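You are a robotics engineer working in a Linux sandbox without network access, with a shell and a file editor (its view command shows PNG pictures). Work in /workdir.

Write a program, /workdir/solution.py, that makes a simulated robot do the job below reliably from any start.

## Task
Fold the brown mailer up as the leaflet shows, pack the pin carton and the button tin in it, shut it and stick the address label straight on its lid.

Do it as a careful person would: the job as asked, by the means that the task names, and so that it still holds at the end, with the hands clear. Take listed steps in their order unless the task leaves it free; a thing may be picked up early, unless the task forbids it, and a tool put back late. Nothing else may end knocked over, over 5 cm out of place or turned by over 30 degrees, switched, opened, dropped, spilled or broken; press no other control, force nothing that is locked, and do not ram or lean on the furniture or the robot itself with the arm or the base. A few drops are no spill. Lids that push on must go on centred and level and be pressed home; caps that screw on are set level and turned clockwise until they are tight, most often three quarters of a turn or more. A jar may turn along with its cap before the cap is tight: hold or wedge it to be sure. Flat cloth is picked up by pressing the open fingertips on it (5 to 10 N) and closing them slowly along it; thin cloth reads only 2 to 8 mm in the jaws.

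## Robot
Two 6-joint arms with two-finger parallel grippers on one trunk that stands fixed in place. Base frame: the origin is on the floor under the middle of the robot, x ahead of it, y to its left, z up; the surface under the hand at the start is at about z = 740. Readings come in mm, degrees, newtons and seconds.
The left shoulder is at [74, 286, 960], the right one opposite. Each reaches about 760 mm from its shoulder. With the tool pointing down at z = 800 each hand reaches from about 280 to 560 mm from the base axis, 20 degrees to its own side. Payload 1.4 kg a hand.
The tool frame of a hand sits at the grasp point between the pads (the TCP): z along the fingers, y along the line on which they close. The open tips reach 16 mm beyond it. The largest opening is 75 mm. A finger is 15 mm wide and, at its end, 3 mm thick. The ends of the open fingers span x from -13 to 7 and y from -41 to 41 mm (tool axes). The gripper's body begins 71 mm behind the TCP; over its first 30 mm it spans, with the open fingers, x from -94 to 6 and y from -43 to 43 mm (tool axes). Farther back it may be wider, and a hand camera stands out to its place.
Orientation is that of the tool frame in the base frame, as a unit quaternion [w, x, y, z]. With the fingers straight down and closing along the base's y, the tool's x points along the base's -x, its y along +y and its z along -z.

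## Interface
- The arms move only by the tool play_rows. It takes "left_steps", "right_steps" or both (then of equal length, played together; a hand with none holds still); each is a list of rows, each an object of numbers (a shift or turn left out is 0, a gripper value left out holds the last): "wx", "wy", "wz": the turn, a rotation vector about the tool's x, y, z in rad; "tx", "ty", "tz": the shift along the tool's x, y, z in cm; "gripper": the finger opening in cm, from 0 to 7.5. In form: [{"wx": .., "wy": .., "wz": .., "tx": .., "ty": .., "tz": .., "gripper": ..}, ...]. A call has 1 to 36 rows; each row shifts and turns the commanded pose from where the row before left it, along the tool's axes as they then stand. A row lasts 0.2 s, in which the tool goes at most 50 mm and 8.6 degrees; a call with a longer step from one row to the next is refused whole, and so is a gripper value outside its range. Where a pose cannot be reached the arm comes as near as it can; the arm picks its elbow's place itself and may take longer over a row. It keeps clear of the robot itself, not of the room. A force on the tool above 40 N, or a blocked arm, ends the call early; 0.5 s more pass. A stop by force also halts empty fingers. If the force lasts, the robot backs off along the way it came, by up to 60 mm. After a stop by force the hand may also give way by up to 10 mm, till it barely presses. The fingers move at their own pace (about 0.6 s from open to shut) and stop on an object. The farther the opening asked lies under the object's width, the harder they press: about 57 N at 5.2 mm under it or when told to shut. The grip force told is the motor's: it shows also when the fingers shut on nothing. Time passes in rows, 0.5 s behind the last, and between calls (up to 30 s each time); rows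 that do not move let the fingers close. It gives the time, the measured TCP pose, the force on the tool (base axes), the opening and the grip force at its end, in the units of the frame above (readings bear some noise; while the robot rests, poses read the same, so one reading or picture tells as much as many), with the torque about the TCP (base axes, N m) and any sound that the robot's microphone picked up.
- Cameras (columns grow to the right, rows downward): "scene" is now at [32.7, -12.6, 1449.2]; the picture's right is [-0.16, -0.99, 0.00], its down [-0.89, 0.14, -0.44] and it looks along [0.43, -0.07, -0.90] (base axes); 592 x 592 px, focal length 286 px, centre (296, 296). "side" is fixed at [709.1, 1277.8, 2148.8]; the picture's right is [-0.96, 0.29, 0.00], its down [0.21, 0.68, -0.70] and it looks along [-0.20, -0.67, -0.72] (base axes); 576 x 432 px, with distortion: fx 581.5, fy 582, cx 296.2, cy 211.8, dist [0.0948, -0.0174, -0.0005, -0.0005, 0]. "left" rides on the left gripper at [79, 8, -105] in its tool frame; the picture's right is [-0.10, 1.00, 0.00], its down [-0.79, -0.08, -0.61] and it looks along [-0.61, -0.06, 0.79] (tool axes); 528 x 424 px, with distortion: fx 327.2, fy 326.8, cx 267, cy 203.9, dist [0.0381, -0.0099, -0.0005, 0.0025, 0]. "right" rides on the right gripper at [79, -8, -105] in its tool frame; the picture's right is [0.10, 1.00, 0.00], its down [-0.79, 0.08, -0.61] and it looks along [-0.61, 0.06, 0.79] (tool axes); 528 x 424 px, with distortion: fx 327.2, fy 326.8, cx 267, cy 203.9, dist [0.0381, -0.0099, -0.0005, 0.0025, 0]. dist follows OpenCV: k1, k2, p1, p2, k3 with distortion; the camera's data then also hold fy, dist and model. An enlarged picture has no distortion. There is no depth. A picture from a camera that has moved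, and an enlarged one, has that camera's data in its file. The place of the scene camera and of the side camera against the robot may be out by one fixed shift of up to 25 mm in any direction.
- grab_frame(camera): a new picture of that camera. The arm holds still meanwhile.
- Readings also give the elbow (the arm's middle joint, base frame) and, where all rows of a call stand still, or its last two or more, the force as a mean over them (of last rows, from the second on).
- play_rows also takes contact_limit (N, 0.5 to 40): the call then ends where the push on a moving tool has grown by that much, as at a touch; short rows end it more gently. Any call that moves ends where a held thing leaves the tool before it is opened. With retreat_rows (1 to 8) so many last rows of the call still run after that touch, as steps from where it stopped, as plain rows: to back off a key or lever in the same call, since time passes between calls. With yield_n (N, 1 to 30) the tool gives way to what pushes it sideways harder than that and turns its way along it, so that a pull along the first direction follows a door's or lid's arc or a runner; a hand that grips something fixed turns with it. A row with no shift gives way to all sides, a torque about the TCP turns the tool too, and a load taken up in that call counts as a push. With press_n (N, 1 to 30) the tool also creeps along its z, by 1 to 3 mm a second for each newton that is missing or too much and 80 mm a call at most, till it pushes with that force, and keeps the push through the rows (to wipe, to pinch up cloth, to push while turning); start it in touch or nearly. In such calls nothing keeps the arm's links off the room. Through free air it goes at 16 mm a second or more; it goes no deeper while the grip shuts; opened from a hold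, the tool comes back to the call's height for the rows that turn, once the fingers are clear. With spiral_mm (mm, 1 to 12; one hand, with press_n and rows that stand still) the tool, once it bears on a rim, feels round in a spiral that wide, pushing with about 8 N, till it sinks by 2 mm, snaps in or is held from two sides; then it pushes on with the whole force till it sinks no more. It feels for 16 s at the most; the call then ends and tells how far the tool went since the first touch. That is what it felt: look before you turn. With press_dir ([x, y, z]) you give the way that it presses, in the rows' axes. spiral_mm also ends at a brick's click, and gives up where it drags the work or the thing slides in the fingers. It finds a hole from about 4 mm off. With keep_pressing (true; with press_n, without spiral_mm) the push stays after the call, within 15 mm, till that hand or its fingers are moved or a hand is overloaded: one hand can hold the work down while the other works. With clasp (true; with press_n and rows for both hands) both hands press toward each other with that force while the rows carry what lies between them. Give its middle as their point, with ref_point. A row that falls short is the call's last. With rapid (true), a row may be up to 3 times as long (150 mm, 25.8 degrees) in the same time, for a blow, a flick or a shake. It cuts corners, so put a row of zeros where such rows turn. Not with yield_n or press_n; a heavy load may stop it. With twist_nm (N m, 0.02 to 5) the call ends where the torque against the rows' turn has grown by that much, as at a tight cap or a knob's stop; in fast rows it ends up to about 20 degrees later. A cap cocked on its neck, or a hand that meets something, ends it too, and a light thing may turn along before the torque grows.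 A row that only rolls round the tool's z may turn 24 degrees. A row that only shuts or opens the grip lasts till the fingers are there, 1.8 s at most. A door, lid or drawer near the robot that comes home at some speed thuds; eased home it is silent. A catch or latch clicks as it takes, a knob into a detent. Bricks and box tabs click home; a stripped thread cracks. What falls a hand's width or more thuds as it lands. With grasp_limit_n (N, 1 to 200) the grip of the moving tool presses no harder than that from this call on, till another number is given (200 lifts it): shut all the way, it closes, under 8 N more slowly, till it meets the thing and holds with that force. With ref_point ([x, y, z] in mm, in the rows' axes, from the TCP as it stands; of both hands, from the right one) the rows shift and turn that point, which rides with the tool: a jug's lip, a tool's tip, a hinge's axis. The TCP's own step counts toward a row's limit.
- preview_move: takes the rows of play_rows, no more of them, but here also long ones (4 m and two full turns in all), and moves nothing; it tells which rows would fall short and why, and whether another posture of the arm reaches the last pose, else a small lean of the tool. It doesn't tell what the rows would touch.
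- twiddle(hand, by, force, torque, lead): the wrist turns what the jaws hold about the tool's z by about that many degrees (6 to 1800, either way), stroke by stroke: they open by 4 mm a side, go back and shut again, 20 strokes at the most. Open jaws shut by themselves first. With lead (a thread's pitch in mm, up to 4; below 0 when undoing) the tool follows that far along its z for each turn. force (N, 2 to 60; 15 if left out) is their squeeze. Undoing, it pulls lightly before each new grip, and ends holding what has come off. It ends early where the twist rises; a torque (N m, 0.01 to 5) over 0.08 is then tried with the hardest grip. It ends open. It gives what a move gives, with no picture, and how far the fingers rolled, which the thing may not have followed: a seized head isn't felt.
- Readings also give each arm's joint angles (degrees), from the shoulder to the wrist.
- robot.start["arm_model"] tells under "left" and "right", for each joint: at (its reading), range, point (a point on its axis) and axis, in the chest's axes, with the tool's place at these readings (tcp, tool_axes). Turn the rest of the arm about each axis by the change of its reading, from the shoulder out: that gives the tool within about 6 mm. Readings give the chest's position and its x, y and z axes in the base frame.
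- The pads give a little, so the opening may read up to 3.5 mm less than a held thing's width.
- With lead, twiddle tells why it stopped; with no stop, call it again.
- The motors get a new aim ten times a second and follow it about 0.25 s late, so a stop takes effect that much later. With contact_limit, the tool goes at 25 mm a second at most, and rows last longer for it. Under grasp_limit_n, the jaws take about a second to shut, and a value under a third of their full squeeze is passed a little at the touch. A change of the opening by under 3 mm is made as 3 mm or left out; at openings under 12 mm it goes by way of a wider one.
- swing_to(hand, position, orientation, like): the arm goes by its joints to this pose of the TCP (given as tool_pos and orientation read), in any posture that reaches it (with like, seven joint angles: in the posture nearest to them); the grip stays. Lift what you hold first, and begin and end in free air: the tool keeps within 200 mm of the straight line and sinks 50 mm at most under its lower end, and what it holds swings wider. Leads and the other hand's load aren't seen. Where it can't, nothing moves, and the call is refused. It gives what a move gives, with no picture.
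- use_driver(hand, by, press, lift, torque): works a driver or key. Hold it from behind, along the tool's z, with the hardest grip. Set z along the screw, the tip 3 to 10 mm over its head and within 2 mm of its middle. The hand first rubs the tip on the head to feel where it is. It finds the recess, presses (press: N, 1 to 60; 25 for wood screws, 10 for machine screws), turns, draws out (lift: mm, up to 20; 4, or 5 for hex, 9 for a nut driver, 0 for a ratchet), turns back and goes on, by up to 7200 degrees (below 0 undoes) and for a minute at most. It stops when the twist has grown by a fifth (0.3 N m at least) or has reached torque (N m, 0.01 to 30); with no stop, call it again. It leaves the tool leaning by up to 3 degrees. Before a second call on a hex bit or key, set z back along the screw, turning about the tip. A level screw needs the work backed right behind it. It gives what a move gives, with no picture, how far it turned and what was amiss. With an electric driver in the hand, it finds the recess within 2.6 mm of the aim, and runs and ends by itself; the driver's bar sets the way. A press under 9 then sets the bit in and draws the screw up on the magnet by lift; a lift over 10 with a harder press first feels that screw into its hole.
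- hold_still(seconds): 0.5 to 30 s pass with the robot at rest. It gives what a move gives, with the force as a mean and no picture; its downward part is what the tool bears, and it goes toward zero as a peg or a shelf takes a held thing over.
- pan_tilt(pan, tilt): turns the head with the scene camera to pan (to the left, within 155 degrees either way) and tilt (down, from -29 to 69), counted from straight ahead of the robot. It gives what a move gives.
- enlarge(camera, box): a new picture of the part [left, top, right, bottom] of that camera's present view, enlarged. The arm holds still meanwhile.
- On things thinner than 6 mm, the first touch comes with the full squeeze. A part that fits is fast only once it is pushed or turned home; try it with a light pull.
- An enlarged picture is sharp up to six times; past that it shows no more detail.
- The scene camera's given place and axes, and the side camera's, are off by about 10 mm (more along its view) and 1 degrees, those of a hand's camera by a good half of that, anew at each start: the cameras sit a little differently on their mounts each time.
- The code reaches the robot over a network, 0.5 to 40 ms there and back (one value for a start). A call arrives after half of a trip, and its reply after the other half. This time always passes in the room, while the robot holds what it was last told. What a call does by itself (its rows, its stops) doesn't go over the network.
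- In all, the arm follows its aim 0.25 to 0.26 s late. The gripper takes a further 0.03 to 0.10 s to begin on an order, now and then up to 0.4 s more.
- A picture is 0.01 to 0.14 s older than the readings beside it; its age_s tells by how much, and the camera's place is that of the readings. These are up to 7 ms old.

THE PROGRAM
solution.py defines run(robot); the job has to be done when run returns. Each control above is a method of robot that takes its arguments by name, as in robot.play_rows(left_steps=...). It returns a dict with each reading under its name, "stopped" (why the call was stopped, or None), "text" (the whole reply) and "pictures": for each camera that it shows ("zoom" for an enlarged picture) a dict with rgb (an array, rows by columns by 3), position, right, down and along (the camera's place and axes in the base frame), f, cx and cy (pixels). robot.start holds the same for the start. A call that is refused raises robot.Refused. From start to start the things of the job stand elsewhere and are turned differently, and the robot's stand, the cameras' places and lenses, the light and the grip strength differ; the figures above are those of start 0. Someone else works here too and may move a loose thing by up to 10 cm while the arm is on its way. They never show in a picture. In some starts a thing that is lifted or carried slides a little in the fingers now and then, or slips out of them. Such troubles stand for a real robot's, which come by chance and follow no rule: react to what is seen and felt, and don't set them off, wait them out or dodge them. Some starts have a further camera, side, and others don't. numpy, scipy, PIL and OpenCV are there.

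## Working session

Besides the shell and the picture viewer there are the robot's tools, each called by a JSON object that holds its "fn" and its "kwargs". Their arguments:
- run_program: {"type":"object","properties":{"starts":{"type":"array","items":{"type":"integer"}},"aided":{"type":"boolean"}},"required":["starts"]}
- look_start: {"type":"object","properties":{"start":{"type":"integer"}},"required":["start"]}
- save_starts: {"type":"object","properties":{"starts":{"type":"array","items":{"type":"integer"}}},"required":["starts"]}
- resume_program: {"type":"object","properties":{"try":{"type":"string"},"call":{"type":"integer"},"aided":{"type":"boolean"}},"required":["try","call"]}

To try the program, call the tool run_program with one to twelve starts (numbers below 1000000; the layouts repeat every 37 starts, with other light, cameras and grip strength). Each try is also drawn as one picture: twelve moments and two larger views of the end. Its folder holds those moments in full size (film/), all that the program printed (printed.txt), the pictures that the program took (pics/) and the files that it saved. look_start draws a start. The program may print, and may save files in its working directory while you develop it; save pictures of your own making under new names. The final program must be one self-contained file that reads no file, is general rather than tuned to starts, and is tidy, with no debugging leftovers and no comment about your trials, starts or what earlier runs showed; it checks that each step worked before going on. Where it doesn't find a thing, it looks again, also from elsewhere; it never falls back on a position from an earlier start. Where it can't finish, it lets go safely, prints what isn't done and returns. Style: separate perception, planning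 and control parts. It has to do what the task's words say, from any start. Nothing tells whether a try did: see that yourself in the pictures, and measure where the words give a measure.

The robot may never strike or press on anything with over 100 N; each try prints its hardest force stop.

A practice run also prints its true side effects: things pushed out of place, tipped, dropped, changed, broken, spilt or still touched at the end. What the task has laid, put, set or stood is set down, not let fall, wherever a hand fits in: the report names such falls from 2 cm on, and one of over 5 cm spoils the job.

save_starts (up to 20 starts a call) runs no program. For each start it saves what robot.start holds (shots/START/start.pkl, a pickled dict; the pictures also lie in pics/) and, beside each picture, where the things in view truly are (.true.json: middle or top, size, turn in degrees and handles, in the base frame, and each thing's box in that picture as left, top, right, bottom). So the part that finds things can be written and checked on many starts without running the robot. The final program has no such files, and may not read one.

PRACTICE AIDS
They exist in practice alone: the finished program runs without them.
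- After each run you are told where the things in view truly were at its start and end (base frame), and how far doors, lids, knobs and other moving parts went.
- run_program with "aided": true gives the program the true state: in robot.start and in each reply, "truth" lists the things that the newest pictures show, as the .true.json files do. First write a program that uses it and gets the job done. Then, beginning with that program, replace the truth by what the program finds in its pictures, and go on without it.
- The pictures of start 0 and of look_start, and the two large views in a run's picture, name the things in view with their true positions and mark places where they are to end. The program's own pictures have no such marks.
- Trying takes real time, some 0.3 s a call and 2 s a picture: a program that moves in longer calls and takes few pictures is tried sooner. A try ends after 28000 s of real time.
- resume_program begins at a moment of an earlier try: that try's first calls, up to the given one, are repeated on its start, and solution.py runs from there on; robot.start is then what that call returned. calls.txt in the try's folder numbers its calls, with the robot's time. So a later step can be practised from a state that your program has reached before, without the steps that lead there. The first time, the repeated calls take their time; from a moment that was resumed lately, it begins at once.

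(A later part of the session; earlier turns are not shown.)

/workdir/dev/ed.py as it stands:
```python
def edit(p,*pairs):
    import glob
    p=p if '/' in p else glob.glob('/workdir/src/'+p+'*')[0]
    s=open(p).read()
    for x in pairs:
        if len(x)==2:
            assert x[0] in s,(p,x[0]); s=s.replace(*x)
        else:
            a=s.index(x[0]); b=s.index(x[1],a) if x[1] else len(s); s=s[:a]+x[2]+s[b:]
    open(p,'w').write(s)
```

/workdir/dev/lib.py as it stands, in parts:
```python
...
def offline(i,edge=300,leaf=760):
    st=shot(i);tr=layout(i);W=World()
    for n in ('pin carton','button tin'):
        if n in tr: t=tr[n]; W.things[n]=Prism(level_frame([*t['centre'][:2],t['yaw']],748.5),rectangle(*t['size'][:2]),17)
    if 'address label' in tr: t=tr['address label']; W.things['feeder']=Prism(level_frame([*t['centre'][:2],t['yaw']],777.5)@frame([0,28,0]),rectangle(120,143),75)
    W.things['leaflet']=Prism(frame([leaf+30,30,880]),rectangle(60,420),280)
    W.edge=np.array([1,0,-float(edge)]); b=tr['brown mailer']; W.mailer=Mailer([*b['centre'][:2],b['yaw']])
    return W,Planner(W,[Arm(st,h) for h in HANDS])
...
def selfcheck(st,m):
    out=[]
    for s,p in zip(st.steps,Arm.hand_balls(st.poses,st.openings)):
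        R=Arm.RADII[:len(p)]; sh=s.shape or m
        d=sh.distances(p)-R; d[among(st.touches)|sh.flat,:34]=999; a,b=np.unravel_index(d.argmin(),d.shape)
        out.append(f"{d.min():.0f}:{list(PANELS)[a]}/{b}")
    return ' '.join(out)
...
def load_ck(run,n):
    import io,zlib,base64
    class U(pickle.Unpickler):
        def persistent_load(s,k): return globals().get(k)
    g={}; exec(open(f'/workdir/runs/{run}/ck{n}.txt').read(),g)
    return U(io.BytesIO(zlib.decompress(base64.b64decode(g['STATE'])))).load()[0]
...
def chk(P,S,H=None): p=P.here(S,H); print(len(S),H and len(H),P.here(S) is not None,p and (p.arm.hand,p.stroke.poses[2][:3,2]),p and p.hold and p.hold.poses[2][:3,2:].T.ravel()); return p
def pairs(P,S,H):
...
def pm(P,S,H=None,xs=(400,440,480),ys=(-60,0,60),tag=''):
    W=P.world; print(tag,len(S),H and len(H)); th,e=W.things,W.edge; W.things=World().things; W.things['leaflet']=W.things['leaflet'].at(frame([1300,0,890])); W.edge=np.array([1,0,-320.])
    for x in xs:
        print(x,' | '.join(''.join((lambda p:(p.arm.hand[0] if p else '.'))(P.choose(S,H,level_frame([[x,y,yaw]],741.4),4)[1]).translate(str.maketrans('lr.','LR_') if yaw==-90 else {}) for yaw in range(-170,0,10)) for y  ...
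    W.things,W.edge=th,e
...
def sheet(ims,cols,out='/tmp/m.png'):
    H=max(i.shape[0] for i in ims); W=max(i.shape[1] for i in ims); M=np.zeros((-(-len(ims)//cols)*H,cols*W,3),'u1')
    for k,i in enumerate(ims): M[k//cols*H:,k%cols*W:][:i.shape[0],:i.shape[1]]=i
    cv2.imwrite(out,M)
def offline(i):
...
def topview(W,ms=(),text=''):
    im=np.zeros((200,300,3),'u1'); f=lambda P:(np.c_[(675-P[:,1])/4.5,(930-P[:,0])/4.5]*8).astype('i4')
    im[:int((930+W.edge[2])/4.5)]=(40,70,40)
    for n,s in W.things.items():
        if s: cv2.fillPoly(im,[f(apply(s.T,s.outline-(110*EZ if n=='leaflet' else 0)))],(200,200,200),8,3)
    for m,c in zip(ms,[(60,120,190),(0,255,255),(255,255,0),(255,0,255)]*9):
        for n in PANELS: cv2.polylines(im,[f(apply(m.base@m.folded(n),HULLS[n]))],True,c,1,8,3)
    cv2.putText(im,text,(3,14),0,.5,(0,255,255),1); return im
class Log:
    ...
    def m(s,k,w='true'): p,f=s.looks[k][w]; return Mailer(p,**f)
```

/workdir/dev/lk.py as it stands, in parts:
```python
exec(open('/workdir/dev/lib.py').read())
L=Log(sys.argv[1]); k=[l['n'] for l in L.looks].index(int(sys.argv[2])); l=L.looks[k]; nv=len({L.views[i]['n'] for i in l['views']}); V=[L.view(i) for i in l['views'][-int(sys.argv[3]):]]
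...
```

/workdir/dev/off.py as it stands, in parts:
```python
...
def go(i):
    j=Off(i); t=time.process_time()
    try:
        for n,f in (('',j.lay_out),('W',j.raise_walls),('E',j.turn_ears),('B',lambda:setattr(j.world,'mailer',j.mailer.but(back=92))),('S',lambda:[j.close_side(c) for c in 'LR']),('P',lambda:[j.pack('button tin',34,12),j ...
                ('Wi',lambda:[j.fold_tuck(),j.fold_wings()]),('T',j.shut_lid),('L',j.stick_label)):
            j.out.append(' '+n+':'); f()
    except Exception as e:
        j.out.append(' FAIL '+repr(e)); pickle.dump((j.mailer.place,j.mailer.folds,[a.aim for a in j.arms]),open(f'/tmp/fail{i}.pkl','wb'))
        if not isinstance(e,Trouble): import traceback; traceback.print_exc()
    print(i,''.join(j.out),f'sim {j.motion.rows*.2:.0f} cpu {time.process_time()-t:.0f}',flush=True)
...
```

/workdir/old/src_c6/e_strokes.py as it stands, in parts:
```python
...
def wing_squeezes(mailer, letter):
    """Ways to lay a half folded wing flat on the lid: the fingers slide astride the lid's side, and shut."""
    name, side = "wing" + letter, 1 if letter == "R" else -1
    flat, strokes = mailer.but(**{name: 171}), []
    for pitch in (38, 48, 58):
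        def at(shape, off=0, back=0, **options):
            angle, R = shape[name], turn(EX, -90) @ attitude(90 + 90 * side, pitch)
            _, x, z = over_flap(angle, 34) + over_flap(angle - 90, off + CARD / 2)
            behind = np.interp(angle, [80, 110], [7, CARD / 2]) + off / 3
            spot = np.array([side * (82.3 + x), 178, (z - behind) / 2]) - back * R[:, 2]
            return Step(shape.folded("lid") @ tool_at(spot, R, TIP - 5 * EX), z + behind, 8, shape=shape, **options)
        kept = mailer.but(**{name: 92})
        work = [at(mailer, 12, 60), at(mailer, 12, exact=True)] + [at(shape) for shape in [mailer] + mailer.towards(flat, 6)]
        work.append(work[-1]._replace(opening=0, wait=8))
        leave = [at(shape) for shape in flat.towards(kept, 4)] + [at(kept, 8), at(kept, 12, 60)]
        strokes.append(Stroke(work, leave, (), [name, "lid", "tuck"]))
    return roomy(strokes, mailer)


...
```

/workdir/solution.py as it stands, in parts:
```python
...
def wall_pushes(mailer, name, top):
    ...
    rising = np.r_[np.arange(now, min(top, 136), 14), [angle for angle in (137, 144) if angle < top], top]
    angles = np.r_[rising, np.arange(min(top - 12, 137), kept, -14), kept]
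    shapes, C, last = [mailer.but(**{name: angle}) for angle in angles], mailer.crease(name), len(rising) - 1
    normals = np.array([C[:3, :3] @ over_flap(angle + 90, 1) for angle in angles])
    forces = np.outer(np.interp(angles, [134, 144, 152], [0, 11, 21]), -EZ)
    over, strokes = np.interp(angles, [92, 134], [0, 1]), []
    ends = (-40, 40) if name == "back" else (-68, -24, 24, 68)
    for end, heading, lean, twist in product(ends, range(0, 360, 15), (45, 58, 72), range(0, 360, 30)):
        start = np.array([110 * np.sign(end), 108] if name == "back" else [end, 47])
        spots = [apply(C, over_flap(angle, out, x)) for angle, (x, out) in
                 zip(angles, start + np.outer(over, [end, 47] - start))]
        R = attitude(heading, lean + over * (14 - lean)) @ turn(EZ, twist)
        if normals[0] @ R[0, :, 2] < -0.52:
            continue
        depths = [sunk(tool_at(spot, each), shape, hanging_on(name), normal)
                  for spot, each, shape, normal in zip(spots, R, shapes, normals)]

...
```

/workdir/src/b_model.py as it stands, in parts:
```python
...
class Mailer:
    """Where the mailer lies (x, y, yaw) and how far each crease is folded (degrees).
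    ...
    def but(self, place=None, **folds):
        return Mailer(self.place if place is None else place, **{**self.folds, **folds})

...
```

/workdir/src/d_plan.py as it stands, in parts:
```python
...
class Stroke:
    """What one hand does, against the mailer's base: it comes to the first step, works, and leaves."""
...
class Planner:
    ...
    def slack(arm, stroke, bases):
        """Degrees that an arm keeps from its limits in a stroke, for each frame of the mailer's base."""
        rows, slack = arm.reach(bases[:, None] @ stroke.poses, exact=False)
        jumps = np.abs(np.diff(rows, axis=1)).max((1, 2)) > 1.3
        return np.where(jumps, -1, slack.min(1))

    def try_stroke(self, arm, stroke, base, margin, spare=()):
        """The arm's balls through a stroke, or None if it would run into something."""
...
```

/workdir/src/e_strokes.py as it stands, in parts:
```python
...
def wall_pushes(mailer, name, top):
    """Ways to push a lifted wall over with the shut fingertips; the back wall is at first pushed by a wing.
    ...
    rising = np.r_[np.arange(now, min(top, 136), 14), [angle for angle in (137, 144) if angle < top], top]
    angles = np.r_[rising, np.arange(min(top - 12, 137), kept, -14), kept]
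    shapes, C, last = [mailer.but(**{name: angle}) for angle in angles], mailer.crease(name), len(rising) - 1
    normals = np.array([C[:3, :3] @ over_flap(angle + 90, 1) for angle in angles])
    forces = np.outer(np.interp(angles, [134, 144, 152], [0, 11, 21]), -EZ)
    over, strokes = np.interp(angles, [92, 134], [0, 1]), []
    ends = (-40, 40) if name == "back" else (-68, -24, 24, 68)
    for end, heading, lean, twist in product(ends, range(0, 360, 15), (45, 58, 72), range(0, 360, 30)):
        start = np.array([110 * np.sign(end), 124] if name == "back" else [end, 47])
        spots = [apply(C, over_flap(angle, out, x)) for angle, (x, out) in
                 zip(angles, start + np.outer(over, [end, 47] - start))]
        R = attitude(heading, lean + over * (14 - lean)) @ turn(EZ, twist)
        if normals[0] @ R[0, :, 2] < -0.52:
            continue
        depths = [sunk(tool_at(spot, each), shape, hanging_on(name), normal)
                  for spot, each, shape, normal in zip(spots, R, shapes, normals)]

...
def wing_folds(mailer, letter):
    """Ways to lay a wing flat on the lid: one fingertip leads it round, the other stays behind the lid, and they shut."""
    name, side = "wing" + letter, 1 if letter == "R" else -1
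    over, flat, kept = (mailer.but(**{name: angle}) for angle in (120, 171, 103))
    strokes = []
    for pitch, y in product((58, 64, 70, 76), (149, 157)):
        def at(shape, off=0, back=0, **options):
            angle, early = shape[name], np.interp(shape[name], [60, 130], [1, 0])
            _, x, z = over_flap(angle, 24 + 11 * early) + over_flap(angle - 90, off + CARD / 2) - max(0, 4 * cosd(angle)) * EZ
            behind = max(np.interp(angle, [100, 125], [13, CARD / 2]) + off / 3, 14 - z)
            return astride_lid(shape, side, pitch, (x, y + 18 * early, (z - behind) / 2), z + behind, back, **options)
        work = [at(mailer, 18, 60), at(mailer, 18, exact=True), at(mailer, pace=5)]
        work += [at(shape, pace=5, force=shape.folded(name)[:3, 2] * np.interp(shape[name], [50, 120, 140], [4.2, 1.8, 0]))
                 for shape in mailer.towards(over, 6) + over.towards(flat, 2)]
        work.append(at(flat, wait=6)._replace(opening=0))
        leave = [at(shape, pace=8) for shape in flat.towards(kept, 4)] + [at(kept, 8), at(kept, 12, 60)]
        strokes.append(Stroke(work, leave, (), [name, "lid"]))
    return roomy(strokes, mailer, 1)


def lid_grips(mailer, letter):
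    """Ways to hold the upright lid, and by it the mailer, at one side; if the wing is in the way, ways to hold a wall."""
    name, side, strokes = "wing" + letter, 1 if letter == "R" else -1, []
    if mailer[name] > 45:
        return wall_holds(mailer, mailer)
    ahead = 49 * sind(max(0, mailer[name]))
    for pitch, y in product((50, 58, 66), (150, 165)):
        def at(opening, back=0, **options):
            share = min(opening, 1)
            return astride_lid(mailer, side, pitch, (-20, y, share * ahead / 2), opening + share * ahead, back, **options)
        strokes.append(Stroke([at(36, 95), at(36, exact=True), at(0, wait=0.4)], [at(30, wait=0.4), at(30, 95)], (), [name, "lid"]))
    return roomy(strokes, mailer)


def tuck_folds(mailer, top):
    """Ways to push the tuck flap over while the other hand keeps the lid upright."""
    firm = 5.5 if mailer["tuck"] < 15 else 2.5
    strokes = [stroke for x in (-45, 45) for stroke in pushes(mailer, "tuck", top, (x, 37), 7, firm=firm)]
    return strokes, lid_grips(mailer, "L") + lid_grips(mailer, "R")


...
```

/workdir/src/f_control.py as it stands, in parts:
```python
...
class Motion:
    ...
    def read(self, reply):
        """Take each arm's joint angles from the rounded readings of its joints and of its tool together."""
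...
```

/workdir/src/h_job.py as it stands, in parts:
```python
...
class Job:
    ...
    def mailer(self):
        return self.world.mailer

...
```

```bash
cd /workdir && python3 - <<'E'
exec(open('dev/ed.py').read())
edit('e',("start = np.array([110 * np.sign(end), 108] if","start = np.array([110 * np.sign(end), 124] if"))
E
time python3 dev/off.py 7 13
```

```text
7  :(410,60,-120) W:rrrrl(470,80,-100)rr E:l(450,120,-100)rrrl(470,80,-100)lll B: S:lrll(490,180,-80)rr P:llll Wi:l(430,0,-90)rrrl(410,120,-80)l T:l L:rl sim 1552 cpu 82
13  :(330,80,-100) W:(370,120,-110)rrrrl(295,80,-90)l(290,80,-80)ll(310,80,-90)r E:l(310,160,-80)rrl(330,180,-80)rrlll(350,80,-100)l B: S:ll(370,80,-110)rll(290,-120,-80)rl(430,140,-110)r P:l(430,60,-90)ll Wi:rrrl(290,0,-100)l T:l(350,40,-90)r L:rl sim 1786 cpu 94
real	1m35.326s
user	2m49.994s
sys	0m7.406s
```

```bash
cd /workdir && cat > /tmp/a.py <<'E'
exec(open('/workdir/dev/lib.py').read())
P=load_ck('122_start13',316)['planner']; W=P.world; m=W.mailer; print(m.place,{k:round(v) for k,v in m.folds.items() if abs(v)>1},W.edge)
S,H=wall_pushes(m,'back',149); print(len(S),len(H)); chk(P,S,H)
S2,H2=wall_pushes(m.but(wingL=0,wingR=0),'back',149); print(len(S2),len(H2)); chk(P,S2,H2)
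ims=[topview(W,[m],'13')]
P=load_ck('122_start7',925)['planner']; W=P.world; m=W.mailer; print(m.place,{k:round(v) for k,v in m.folds.items() if abs(v)>1},W.edge)
for l in 'LR':
    S=wing_folds(m,l); b=m.base
    print(l,len(S),[(round(P.slack(a,s,b[None])[0]),P.try_stroke(a,s,b,0) is not None) for a in [P.arms['LR'.index(l)]] for s in S])
pairs(P,wing_folds(m,'L'),wing_folds(m,'R'))
ims.append(topview(W,[m],'7'))
for i in (2,8):
    W,P=offline(i); pl,f,aims=pickle.load(open(f'/tmp/fail{i}.pkl','rb')); ims.append(topview(W,[Mailer(pl,**f)],str(i))); print(pl,W.edge,W.label[:3,3])
sheet(ims,4)
E
python3 /tmp/a.py; grep -E '^(2|8) ' off.txt
```

```text
[ 358.1  114.4 -148.6] {'front': 76, 'back': 78, 'tuck': -1, 'back_earR': -3, 'front_earR': -2, 'wingR': 31, 'outerL': -1, 'back_earL': -2, 'wingL': 24} [   1.   -0. -158.]
0 278
0 278 False None None
534 6
534 6 True None None
[425.9   0.5 270.6] {'front': 90, 'back': 90, 'lid': -1, 'tuck': 67, 'outerR': 90, 'topR': 82, 'innerR': 98, 'back_earR': 90, 'front_earR': 90, 'outerL': 90, 'topL': 82, 'innerL': 98, 'back_earL': 90, 'front_earL': 90, 'wingL': 4} [   1.    0. -296.]
L 5 [(23, True), (17, True), (17, True), (7, True), (7, True)]
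R 5 [(21, False), (17, False), (15, False), (6, False), (6, False)]
[430. 240. 280.] [   1.    0. -305.] [ 383. -162.  815.]
[410.  40. -90.] [   1.   -0. -197.] [ 226. -337.  815.]
2  :(430,140,-120) W:lrrrl(510,60,-70)ll E:l(430,180,-90)rrrl(430,140,-80)ll B: S:l(430,140,-90)lrll(550,0,-80)rl(430,240,-80)r P:ll Wi:ll FAIL Trouble('there is no room on the table for folding the wings') sim 1180 cpu 91
8  :(330,-20,-80) W:(390,20,-80)lllllll E:rrll B: S:l(410,0,-90)lrll(410,40,-90)rr P:lll Wi:lll T:l L: FAIL Trouble('there is no room on the table for sticking the label on') sim 1223 cpu 182
```

View /tmp/m.png

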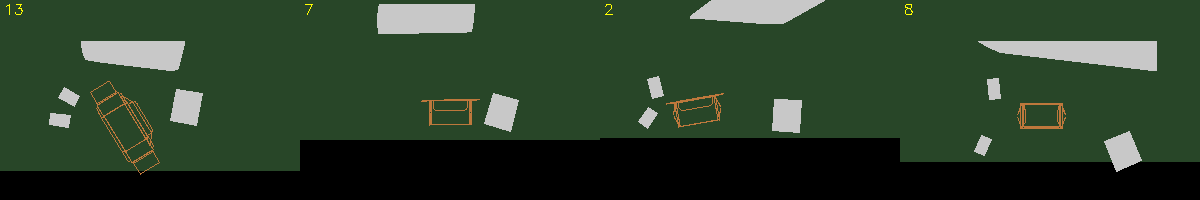

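```bash
cd /workdir && python3 - <<'E'
exec(open('dev/ed.py').read())
edit('e',("    for pitch, y in product((58, 64, 70, 76), (149, 157)):","    for pitch, y in product((46, 52, 58, 64, 70, 76), (135, 142, 149, 157)):"),
("(x, y + 18 * early, (z - behind) / 2)","(x, y + max(18, 165 - y) * early, (z - behind) / 2)"),
("""        strokes.append(Stroke(work, leave, (), [name, "lid"]))
    return roomy(strokes, mailer, 1)""","""        strokes.append(Stroke(work, leave, (), [name, "lid"], min(y, 149)))
    return roomy(strokes, mailer, 1)"""))
E
cat > /tmp/a.py <<'E'
exec(open('/workdir/dev/lib.py').read())
P=load_ck('122_start7',925)['planner']; W=P.world; m=W.mailer
r0=roomy
def roomy(S,m,l=2):
    for s,k in zip(S,product((46, 52, 58, 64, 70, 76), (135, 142, 149, 157))): s.k=k
    if V: 
        for s in S: print(s.k,min(selfcheck(s,m).split(),key=lambda t:float(t.split(':')[0])),end='; ')
    return r0(S,m,l)
V=1
for l in 'RL':
    S=wing_folds(m,l); b=m.base; V=0
    print(l,len(S),[(s.k,round(P.slack(a,s,b[None])[0]),P.try_stroke(a,s,b,0) is not None) for a in [P.arms['LR'.index(l)]] for s in S])
pm(P,wing_folds(m,'L'),wing_folds(m,'R'),xs=(330,380,430,480,530),ys=(-60,0,60,120,180))
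E
python3 /tmp/a.py
```

```text
(46, 135) -14:tuck/28; (46, 142) -13:tuck/28; (46, 149) -7:tuck/28; (46, 157) -10:tuck/22; (52, 135) -9:tuck/28; (52, 142) -8:tuck/28; (52, 149) -5:tuck/22; (52, 157) -11:tuck/22; (58, 135) 0:tuck/28; (58, 142) 0:tuck/28; (58, 149) -1:tuck/22; (58, 157) -6:tuck/22; (64, 135) 9:tuck/29; (64, 142) 9:tuck/23; (64, 149) 4:tuck/22; (64, 157) 1:tuck/22; (70, 135) 12:back/3; (70, 142) 12:tuck/23; (70, 149) 7:tuck/23; (70, 157) 6:tuck/23; (76, 135) 12:back/3; (76, 142) 17:tuck/23; (76, 149) 14:tuck/23; (76, 157) 12:tuck/23; R 11 [((64, 135), 21, False), ((64, 142), 21, False), ((64, 149), 21, False), ((70, 135), 17, False), ((70, 142), 17, False), ((70, 149), 17, False), ((70, 157), 15, False), ((76, 135), 6, False), ((76, 142), 6, False), ((76, 149), 6, False), ((76, 157), 6, False)]
L 11 [((64, 135), 23, True), ((64, 142), 23, True), ((64, 149), 23, True), ((70, 135), 17, True), ((70, 142), 17, True), ((70, 149), 17, True), ((70, 157), 17, True), ((76, 135), 7, False), ((76, 142), 7, True), ((76, 149), 7, True), ((76, 157), 7, True)]
 11 11
330 .......l_........ | .......lLl....... | ........_l....... | ........_........ | ........_........
380 .......lL........ | ........Ll....... | ........Ll....... | ........_........ | ........_........
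430 ........_........ | ........L........ | ........_........ | ........_l....... | ........_........
480 ........_........ | ........L........ | ........_........ | ........_........ | ........_........
530 ........_........ | ........_........ | ........_........ | ........_........ | ........_........
```

```bash
cd /workdir && grep -n "def attitude" -A12 src/a_geom.py && sed -n '/^# .*the robot/,$p' src/a_geom.py | sed -n '1,30p;/class Arm/,$p' | head -130
```

```text
177:def attitude(heading, pitch=0, roll=0):
178-    """Tool rotation: fingers down with the body towards heading, tipped forward, rolled about the heading."""
179-    return turn(EZ, heading) @ turn(EX, roll) @ turn(EY, -pitch) @ np.diag([-1.0, 1, -1])
180-
181-
182-def tool_at(point, rotation, tip=TIP):
183-    """Tool frame that puts a point of the tool at a point."""
184-    return frame(point - rotation @ tip, rotation)
185-
186-
187-def looking_at(point, rotation, distance):
188-    """Tool frame in which the hand's camera sees a point from a distance, clear of the fingers."""
189-    return tool_at(point, rotation, np.array([80 - distance * sind(23), 0, distance * cosd(23) - 105]))
# =========================================================================== the robot

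JOINTS = [0, 1, 3, 4, 5, 6]
LOW, HIGH = np.radians([[-148, -88, 2, -88, 2, -118], [173, 118, 175, 88, 178, 118]])
SHOULDER = np.array([60, -300, 960.0])
UPPER_ARM, FOREARM, CRANK = 264.0, np.hypot(245, 60), np.arctan2(60, 245)
BODY = [Prism(frame([40, 0, 819]), rectangle(244, 800), 86), Prism(frame([-40, 0, 1200]), rectangle(100, 90), 700)]
TIP = np.array([0, 0, 16.0])


def attitude(heading, pitch=0, roll=0):
    """Tool rotation: fingers down with the body towards heading, tipped forward, rolled about the heading."""
    return turn(EZ, heading) @ turn(EX, roll) @ turn(EY, -pitch) @ np.diag([-1.0, 1, -1])


def tool_at(point, rotation, tip=TIP):
    """Tool frame that puts a point of the tool at a point."""
    return frame(point - rotation @ tip, rotation)


def looking_at(point, rotation, distance):
    """Tool frame in which the hand's camera sees a point from a distance, clear of the fingers."""
    return tool_at(point, rotation, np.array([80 - distance * sind(23), 0, distance * cosd(23) - 105]))


def tool_frame(reply, hand):
    w, x, y, z = reply[hand + "_orientation"]
    return frame(reply[hand + "_tool_pos"], Rotation.from_quat([x, y, z, w]).as_matrix())


class Arm:
    """One arm: where its tool truly is for given joint readings, as far as that has been measured."""

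    PLAY = np.radians([0.09, 0.07, 0.02, 0.03, 0.08, 0.08])
    FLEX = np.radians([0, 0.081, -0.022, 0.313, 0.176, 0])
    WRIST_PLAY = np.radians([0, 0, 0, 0.15, 0, 0])
    GAIN = np.radians([0.12, -0.28, 0.07, 0.1, -0.21, 0.03])
    GIVE = np.radians([0.19, 0.2, 0.16, 5, 5, 6.4]) / 1000  # how far each joint yields to a torque of 1 N mm
    MIDDLE = np.radians([40, 35, 75, 60, 90, 0])
    LEAN = about(1000 * EZ, EY, -0.8)
    WEIGHTS = np.triu(np.ones((6, 5)), -1) * np.array([1.47, 0.98, 0.47, 0.4, 0.7]) * 9.81e-3

    # Balls (x, y, z, radius) in the tool frame that stand for one shut finger and for the rest of the hand.
    FINGER = np.array([(x, radius, z, radius) for z, radius, back, count in
                       ((14, 2, -6, 2), (4, 3, -14, 3), (-7, 4, -23, 3), (-20, 6.5, -33, 3), (-36, 10, -45, 3),
                        (-56, 14, -58, 3)) for x in np.linspace(back, 7 - radius, count)])
    PALM = np.array([(x, y, -80, 11) for x in (-85, -58, -30, -3) for y in (-34, 0, 34)]
                    + [(-44, 0, -125, 36), (15, 0, -122, 12), (45, 0, -118, 12), (84, 0, -112, 25)], float)
    RADII = np.r_[FINGER[:, 3].repeat(2), PALM[:, 3], 36, 42, 50, 45, 50, 50, 50, 50, 50, 45]
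    FINGERS, BEHIND_FINGERS, HAND, UPPER, WHOLE = np.s_[:34, 34:, :50, 56:, :]
    FEW = [0, 34, 36, 43, 45, 49, 51, 52]
    PARTS = np.s_[0:34:2, 1:34:2, 34:47, 47:50, 50:52, 52:57, 56:]  # fingers, palm, camera, wrist, forearm, upper arm

    def __init__(self, start, hand):
        self.hand = hand
        self.side = 1 if hand == "left" else -1
        self.shoulder = SHOULDER * [1, -self.side, 1]
        self.offsets, self.mount_error, self.shift = np.zeros(6), np.zeros(6), np.zeros(3)
        self.mount = inverse(tool_frame(start, hand)) @ camera_frame(start["pictures"][hand])
        self.q = joint_angles(tool_frame(start, hand), self.side)[0]
        self.aim = self.q.copy()
        self.way = np.zeros(6)
        self.opening = start[hand + "_gripper_width"]

    def strain(self, q):
        """How far the joints lie from their readings through the gears' error and the arm's weight."""
        T, points, axes = linkage(q, self.side)
        hand = (T @ [-40, 0, -90, 1])[..., None, :3]
        centres = np.concatenate([(points[..., 1:4, :] + points[..., 2:5, :]) / 2, points[..., 5:, :], hand], -2)
        levers = self.WEIGHTS @ centres - self.WEIGHTS.sum(1)[:, None] * points
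        load = levers[..., 0] * axes[..., 1] - levers[..., 1] * axes[..., 0]
        return self.FLEX * load + self.WRIST_PLAY * np.tanh(load / 0.05) + self.GAIN * (q - self.MIDDLE)

    def pose_at(self, q, way=0):
        true = q + self.strain(q) - self.PLAY * way + self.offsets
        return frame(self.shift) @ self.LEAN @ linkage(true, self.side)[0]

    def camera_at(self, q, way=0):
        return self.pose_at(q, way) @ self.mount @ small_frame(self.mount_error)

    @property
    def pose(self):
        return self.pose_at(self.q, self.way)

    @property
    def aimed(self):
        return self.pose_at(self.aim)

    @property
    def standing(self):
        return self.balls(self.aim, self.opening)[0]

    def reach(self, goals, exact=True):
        """Joint readings at which the tool is truly at the goals, and the degrees left to the arm's limits."""
        q = joint_angles(inverse(frame(self.shift) @ self.LEAN) @ goals, self.side)[0]
        straight = q[..., 2] - CRANK - 0.3
        q = q - self.offsets
        if exact:
            q = q - self.strain(q)
        return q, np.degrees(np.minimum(np.minimum(q - LOW, HIGH - q).min(-1), straight))

    def levers(self, q, foot):
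        """How a point of the tool moves with each joint."""
        T, points, axes = linkage(q, self.side)
        return np.cross(axes, (T @ np.r_[foot, 1])[..., None, :3] - points)

    def softness(self, q, pulls):
        """How many mm the fingertips yield upward to a newton while they are drawn over the table."""
        levers = self.levers(q, TIP)
        return np.einsum("njk,nk,nj,j->n", levers, EZ - TABLE_FRICTION * pulls, levers[..., 2], self.GIVE)

    @classmethod
    def hand_balls(cls, T, opening):
        finger = cls.FINGER[:, :3] + np.broadcast_to(opening, len(T))[:, None, None] / 2 * EY
        palm = np.broadcast_to(cls.PALM[:, :3], (len(T), len(cls.PALM), 3))
        fingers = np.stack([finger, finger * [1, -1, 1]], 2).reshape(len(T), -1, 3)
        return np.concatenate([fingers, palm], 1) @ T[:, :3, :3].transpose(0, 2, 1) + T[:, None, :3, 3]

    def balls(self, q, opening):
        """Centres of the balls of RADII for rows of joint readings."""
        T, points, axes = linkage(np.atleast_2d(q) + self.offsets, self.side)
        shoulder, elbow, cuff, outward = points[:, 1], points[:, 2], points[:, 3], self.side * axes[:, 4]
        wrist, motor = points[:, 4] - 39.5 * outward, points[:, 4] + 26 * outward
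        links = [wrist, motor] + [cuff + (elbow - cuff) * i / 4 for i in range(5)]
        links += [elbow + (shoulder - elbow) * i / 3 for i in (1, 2, 3)]
        balls = np.concatenate([self.hand_balls(T, opening), np.stack(links, 1)], 1)
        return apply(frame(self.shift) @ self.LEAN, balls)
```

```bash
cd /workdir && python3 - <<'E'
exec(open('dev/ed.py').read())
edit('e',("product((46, 52, 58, 64, 70, 76), (135, 142, 149, 157))","product((34, 42, 50, 58, 64, 70), (146, 165))"),
("for pitch, y in product((50, 58, 66), (150, 165)):","for pitch, y in product((34, 42, 50, 58, 66), (150, 165)):"))
E
cat > /tmp/a.py <<'E'
exec(open('/workdir/dev/lib.py').read())
P=load_ck('122_start7',925)['planner']; W=P.world; W.mailer=m=W.mailer.but(tuck=0)
r0=roomy
def roomy(S,m,l=2):
    for s,k in zip(S,product((34, 42, 50, 58, 64, 70), (146, 165))): s.k=k
    if V: 
        for s in S: print(s.k,min(selfcheck(s,m).split(),key=lambda t:float(t.split(':')[0])),end='; ')
    return r0(S,m,l)
V=1
for l in 'RL':
    S=wing_folds(m,l); b=m.base; V=0
    print(l,len(S),[(s.k,round(P.slack(a,s,b[None])[0]),P.try_stroke(a,s,b,0) is not None) for a in [P.arms['LR'.index(l)]] for s in S])
o=dict(xs=(330,380,430,480,530),ys=(-60,0,60,120,180))
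pm(P,wing_folds(m,'L'),wing_folds(m,'R'),**o)
S,H=tuck_folds(m,110); pm(P,S[::3],H,**o)
W.mailer=m=m.but(wingL=100,wingR=100)
S,H=tuck_folds(m,110); pm(P,S[::3],wing_folds(m.but(tuck=110),'L')+wing_folds(m.but(tuck=110),'R'),**o)
E
time python3 /tmp/a.py; ls old; grep -n "fold_tuck\|fold_wings" old/src_c*/h_job.py | grep '"fold' 
```

```text
(34, 146) -11:tuck/38; (34, 165) -3:tuck/22; (42, 146) -8:tuck/35; (42, 165) -3:tuck/22; (50, 146) -3:tuck/28; (50, 165) -3:tuck/22; (58, 146) 1:tuck/22; (58, 165) -2:tuck/22; (64, 146) 4:tuck/22; (64, 165) 2:tuck/22; (70, 146) 8:tuck/22; (70, 165) 7:tuck/16; R 5 [((58, 146), 23, False), ((64, 146), 21, False), ((64, 165), 18, False), ((70, 146), 17, False), ((70, 165), 14, False)]
L 5 [((58, 146), 25, True), ((64, 146), 23, True), ((64, 165), 21, True), ((70, 146), 17, True), ((70, 165), 17, True)]
 5 5
330 ......llL........ | .......lLl....... | ........Lll...... | ........_.l...... | ........_........
380 .......lL........ | .......lLl....... | ........Ll....... | ........_l....... | ........_........
430 ........L........ | ........L........ | ........L........ | ........_l....... | ........_........
480 ........_........ | ........L........ | ........_........ | ........_........ | ........_........
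530 ........_........ | ........_........ | ........_........ | ........_........ | ........_........
 702 4
330 .....llrRrrr..... | .....lllLrrr..... | .....lllLlrr..... | .....lllLllr..... | .....lllLll......
380 ......llRrrrr.... | .....lllLrrrr.... | ....llllLrrrr.... | ....llllLlr...... | ....llllLll......
430 .......lRrrrrr... | .....lllRrrr..... | ...l.lllLrr...... | ...lllllLl....... | ...lllllLl.......
480 ........Rrr....r. | .r.....lRr.....l. | .rl...llLr....... | .llll.llLr....... | .lllllllL........
530 r.......R.......l | r......._.......l | rr.....lL.......l | lll....lL........ | lllll..l_........
 688 6
330 .....llrRrrr..... | .....lllLrrr..... | .....lllLlrr..... | .....lllLllr..... | .....lllLll......
380 ......llRrrrr.... | ....llllRrrrr.... | ....llllLlrrr.... | ....llllLll...... | ....llllLll......
430 .......rRrrrrr... | ......llRrrr..... | ...l.lllLr....... | ...lllllLl....... | ...lllllLl.......
480 .......lRrrr...l. | .r.....lRr.....l. | .rll...lLr....... | .lllllllL........ | .lllllllL........
530 r.......R......ll | rr......_......ll | rr......L.......l | llll....L........ | lllllll._........
exp
src
src_c10
src_c11
src_c12
src_c13
src_c14
src_c4
src_c5
src_c6
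src_c7
src_c8
src_c9
src_pressn
old/src_c14/h_job.py:305:            "folding the tuck flap": self.fold_tuck,
old/src_c14/h_job.py:306:            "folding the wings": self.fold_wings,
real	3m3.094s
user	3m3.038s
sys	0m0.204s
```

```bash
cd /workdir && python3 - <<'E'
exec(open('dev/ed.py').read())
edit('e',("product((34, 42, 50, 58, 64, 70), (146, 165))","product((26, 34, 42, 50, 58, 66), (150, 165, 178))"),
("(x, y + max(18, 165 - y) * early, (z - behind) / 2)","(x, y + (170 - y) * early, (z - behind) / 2)"),
("""[name, "lid"], min(y, 149)))""","""[name, "lid", "tuck"]))"""))
E
cat > /tmp/a.py <<'E'
exec(open('/workdir/dev/lib.py').read())
P=load_ck('122_start7',925)['planner']; W=P.world; W.mailer=m=W.mailer.but(tuck=0)
r0=roomy
def roomy(S,m,l=2):
    for s,k in zip(S,product((26, 34, 42, 50, 58, 66), (150, 165, 178))): s.k=k
    if V: 
        for s in S: print(s.k,min(selfcheck(s,m).split(),key=lambda t:float(t.split(':')[0])),end='; ')
    return r0(S,m,l)
V=1
for l in 'RL':
    S=wing_folds(m,l); b=m.base; V=0
    print(l,len(S),[(s.k,round(P.slack(a,s,b[None])[0]),P.try_stroke(a,s,b,0) is not None) for a in [P.arms['LR'.index(l)]] for s in S])
o=dict(xs=(330,380,430,480,530),ys=(-60,0,60,120,180))
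pm(P,wing_folds(m,'L'),wing_folds(m,'R'),**o)
E
time python3 /tmp/a.py; grep -n "def fold_wings" -A22 old/src_c10/h_job.py | head -60; grep -n "def wing_folds" -A26 old/src_c8/e_strokes.py
```

```text
(26, 150) -11:tuck/38; (26, 165) -5:tuck/41; (26, 178) 3:tuck/41; (34, 150) -11:tuck/38; (34, 165) -2:tuck/38; (34, 178) 9:tuck/38; (42, 150) -4:tuck/35; (42, 165) 5:tuck/38; (42, 178) 14:tuck/38; (50, 150) 3:tuck/35; (50, 165) 14:tuck/38; (50, 178) 21:tuck/38; (58, 150) 14:tuck/35; (58, 165) 23:tuck/35; (58, 178) 29:tuck/38; (66, 150) 27:wingR/35; (66, 165) 32:wingR/38; (66, 178) 32:wingR/38; R 13 [((26, 178), 14, True), ((34, 178), 18, True), ((42, 165), 21, True), ((42, 178), 21, True), ((50, 150), 23, False), ((50, 165), 23, True), ((50, 178), 23, True), ((58, 150), 22, False), ((58, 165), 22, False), ((58, 178), 22, False), ((66, 150), 19, False), ((66, 165), 19, False), ((66, 178), 19, False)]
L 13 [((26, 178), 15, True), ((34, 178), 19, True), ((42, 165), 22, True), ((42, 178), 22, True), ((50, 150), 24, True), ((50, 165), 24, True), ((50, 178), 24, True), ((58, 150), 24, True), ((58, 165), 24, True), ((58, 178), 24, True), ((66, 150), 21, True), ((66, 165), 21, True), ((66, 178), 21, True)]
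 13 13
330 ......llLll...... | ......llLll...... | ......llLll...... | ......llLll...... | .......lLll......
380 .......lLl....... | .......lLl....... | .......lLl....... | .......lLl....... | ........Ll.......
430 ........L........ | ........L........ | ........L........ | ........L........ | ........_l.......
480 ........_........ | ........L........ | ........_........ | ........_........ | ........_........
530 ........_........ | ........_........ | ........_........ | ........_........ | ........_........
real	0m10.172s
user	0m10.304s
sys	0m0.060s
```

```bash
cd /workdir && for d in old/src old/src_pressn old/src_c{4,5,6,7,8,9,10,11,12,13}; do echo $d $(cat $d/*.py | grep -oE "def (fold_(wing|tuck|lid|flap)[a-z_]*|wing_[a-z]*|tuck_[a-z]*|lid_[a-z]*)" | cut -c5- | tr '\n' ' '); done; grep -h "def fold_wings" -A28 old/src_c11/*.py | head -40
```

```text
old/src
old/src_pressn
old/src_c4
old/src_c5
old/src_c6 wing_squeezes tuck_ins lid_presses fold_wing
old/src_c7 wing_squeezes tuck_ins lid_presses fold_wing
old/src_c8 wing_squeezes tuck_folds tuck_ins lid_presses fold_wing
old/src_c9 wing_squeezes tuck_folds tuck_ins lid_presses fold_wing
old/src_c10 wing_squeezes tuck_folds tuck_ins lid_presses fold_wing
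old/src_c11 lid_holds wing_squeezes tuck_folds tuck_ins lid_presses fold_wing
old/src_c12 lid_holds wing_folds lid_grips tuck_folds tuck_ins lid_presses fold_flaps
old/src_c13 lid_holds wing_folds lid_grips tuck_folds tuck_ins lid_presses fold_tuck fold_wings
```

```bash
cd /workdir && grep -h "def fold_flaps" -A22 old/src_c12/*.py; grep -h "def tuck_folds" -A10 old/src_c12/*.py;  grep -h "def tuck_folds" -A8 old/src_c11/*.py; grep -h "def fold_wing" -A8 old/src_c11/*.py; for r in 3 11 12 28 5 29; do grep -E '^#' runs/122_start$r/trace.txt | grep -E "tuck|w[LR]" | cut -c1-110 | tail -8; echo; done
```

```text
    def fold_flaps(self):
        """The tuck flap is to keep enough of its fold to be guided in, and enough spring to keep the lid shut."""
        self.achieve("folding the tuck flap", lambda: self.mailer["tuck"] > 58, lambda: tuck_folds(self.mailer, 122 + 5 * self.tried))
        for letter, other in ("RL", "LR"):
            self.achieve("folding a wing", lambda: self.mailer["wing" + letter] > 90,
                         lambda: (wing_folds(self.mailer, letter), lid_grips(self.mailer, other)))

    def shut_lid(self):
        def ways():
            if self.mailer["lid"] > 63 and self.mailer["tuck"] > 85:
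                return lid_presses(self.mailer), None
            return tuck_ins(self.mailer)
        self.achieve("shutting the lid", lambda: self.mailer["lid"] > 87, ways, 3)

    def stick_label(self):
        def picks(arm):
            plans = {grip: self.planner.here(label_picks(self.mailer, label, grip), spare=["feeder"], arms=[arm]) for grip in LABEL_GRIPS}
            return {grip: plan for grip, plan in plans.items() if plan}

        def ways():
            lays.update({lay: grip for grip in grips for lay in label_lays(self.mailer, grip)})
            return label_dabs(self.mailer, [(0, 22)]), list(lays)
        self.lookout.find_label()
def tuck_folds(mailer, top):
    """Ways to push the tuck flap over while the other hand keeps the lid upright."""
    strokes = [stroke for x in (-45, 45) for stroke in pushes(mailer, "tuck", top, (x, 40), 7)]
    return strokes, lid_grips(mailer, "L") + lid_grips(mailer, "R")


def tuck_ins(mailer):
    """Ways to lower the lid astride its front crease; the leading fingertip guides the tuck flap behind the front wall.

    The trailing fingertip first loads the lid's spring, so that the lid does not give way when the flap is bent.
    """
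def tuck_folds(mailer):
    """Ways to break the tuck flap's crease in with the lid upright."""
    strokes = []
    for top in (80, 88, 96):
        folded, kept = mailer.but(tuck=top, lid=-5), mailer.but(tuck=sprung_back(top), lid=min(mailer["lid"], 15))
        strokes += pinches(mailer, "tuck", mailer.towards(folded, 8), folded.towards(kept, 3), 3, 2, top)
    return strokes, side_grips(mailer)


    def fold_wing(self, letter):
        def ways():
            strokes = pinch_folds(self.mailer, name, [104]) if self.mailer[name] < 45 else wing_squeezes(self.mailer, letter)
            return strokes, wall_holds(self.mailer, self.mailer)
        name = "wing" + letter
        self.achieve("folding a wing", lambda: self.mailer[name] > 88, ways)

    def shut_lid(self):
        def ways():
#453 t=1100 [433. -22. -75.] front=89 tuck=-5 beR=88 oL=90 tL=81 iL=98 beL=90  ERR lid=-4 
#469 t=1129 [428.   0. -90.] tuck=-5  ERR lid=-4 
#495 t=1183  tuck=-5 oR=45  ERR lid=-4 
#529 t=1264 [427.   2. -89.] lid=2 tuck=-5 oR=90 tR=82 iR=97 feR=90   
#607 t=1443 [423.   6. -88.] tuck=13   
#631 t=1496  tuck=69   
#667 t=1582 [427.   9. -91.] wR=104 wL=103   
#691 t=1649 [413.  13. -83.] lid=72 tuck=101 tR=91 iR=88  ERR lid=20 tuck=-13 tR=-9 iR=10 [0.77]

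#625 t=1549 [410.  33. -92.] tuck=30   
#651 t=1606 [408.  34. -92.] tuck=66   
#703 t=1728 [396. -34. -97.] wR=104 wL=19   
#754 t=1838 [ 398.  -59. -101.] wL=102   
#778 t=1906 [388. -52. -94.] lid=78 tuck=98 tR=93 iR=86  ERR tuck=10 tR=-11 iR=12 P[ 1.3 -2.4  0.4] 
#790 t=1937  lid=92 tuck=88 tR=93 iR=86  ERR tuck=7 tR=-11 iR=12 
#832 t=2020 [388. -51. -95.] tuck=88 tR=93 iR=86  ERR tuck=7 tR=-11 iR=12 
#857 t=2092  tuck=88 tR=93 iR=86  ERR tuck=7 tR=-11 iR=12 

#810 t=1968  wR=104   
#842 t=2052 [322.  -0. -98.] wL=103   
#867 t=2119 [ 315.   -2. -102.] lid=73 tuck=101 tL=93 iL=86  ERR tuck=4 tL=-11 iL=12 
#879 t=2149  lid=92 tuck=88 tL=93 iL=86  ERR tL=-11 iL=12 
#897 t=2186 [436.  -6. -93.] tuck=88 tL=93 iL=86  ERR tL=-11 iL=11 
#905 t=2199  lid=92 tuck=88 tL=93 iL=86  ERR tL=-11 iL=11 
#955 t=2284  tuck=88 tL=93 iL=86  ERR tL=-11 iL=11 
#979 t=2352 [447. -19. -93.] lid=92 tuck=88 tL=93 iL=86  ERR tL=-11 iL=11 

#634 t=1538 [426.   1. -82.] tuck=28   
#656 t=1590  tuck=66   
#708 t=1698 [434.  26. -90.] wR=104 wL=102   
#735 t=1767 [425.  29. -85.] lid=21 tuck=69   
#762 t=1836 [412.  24. -92.] lid=75 tuck=100   
#774 t=1867  lid=92 tuck=88  ERR tuck=12 
#827 t=1958  tuck=88  ERR tuck=7 
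#851 t=2014  tuck=88  ERR tuck=7 

#657 t=1614 [408.  65. -89.] tuck=41   
#683 t=1673  tuck=64   
#716 t=1755 [420.  56. -87.] wR=103 wL=104   
#741 t=1822 [406.  59. -80.] lid=74 tuck=101 iR=96  ERR lid=18 tuck=-17 [0.79]
#763 t=1855  lid=74 tuck=101  ERR lid=17 tuck=-17 [0.79]
#799 t=1928  lid=74 tuck=101  ERR lid=18 tuck=-17 [0.78]

#495 t=1263  front=89 feR=81 oL=90 tL=82 iL=98 wL=7   
#681 t=1667 [448.  27. -88.] tuck=43   
#707 t=1722 [452.  29. -88.] tuck=87   
#743 t=1812 [462.  22. -86.] wR=103 wL=104   
```

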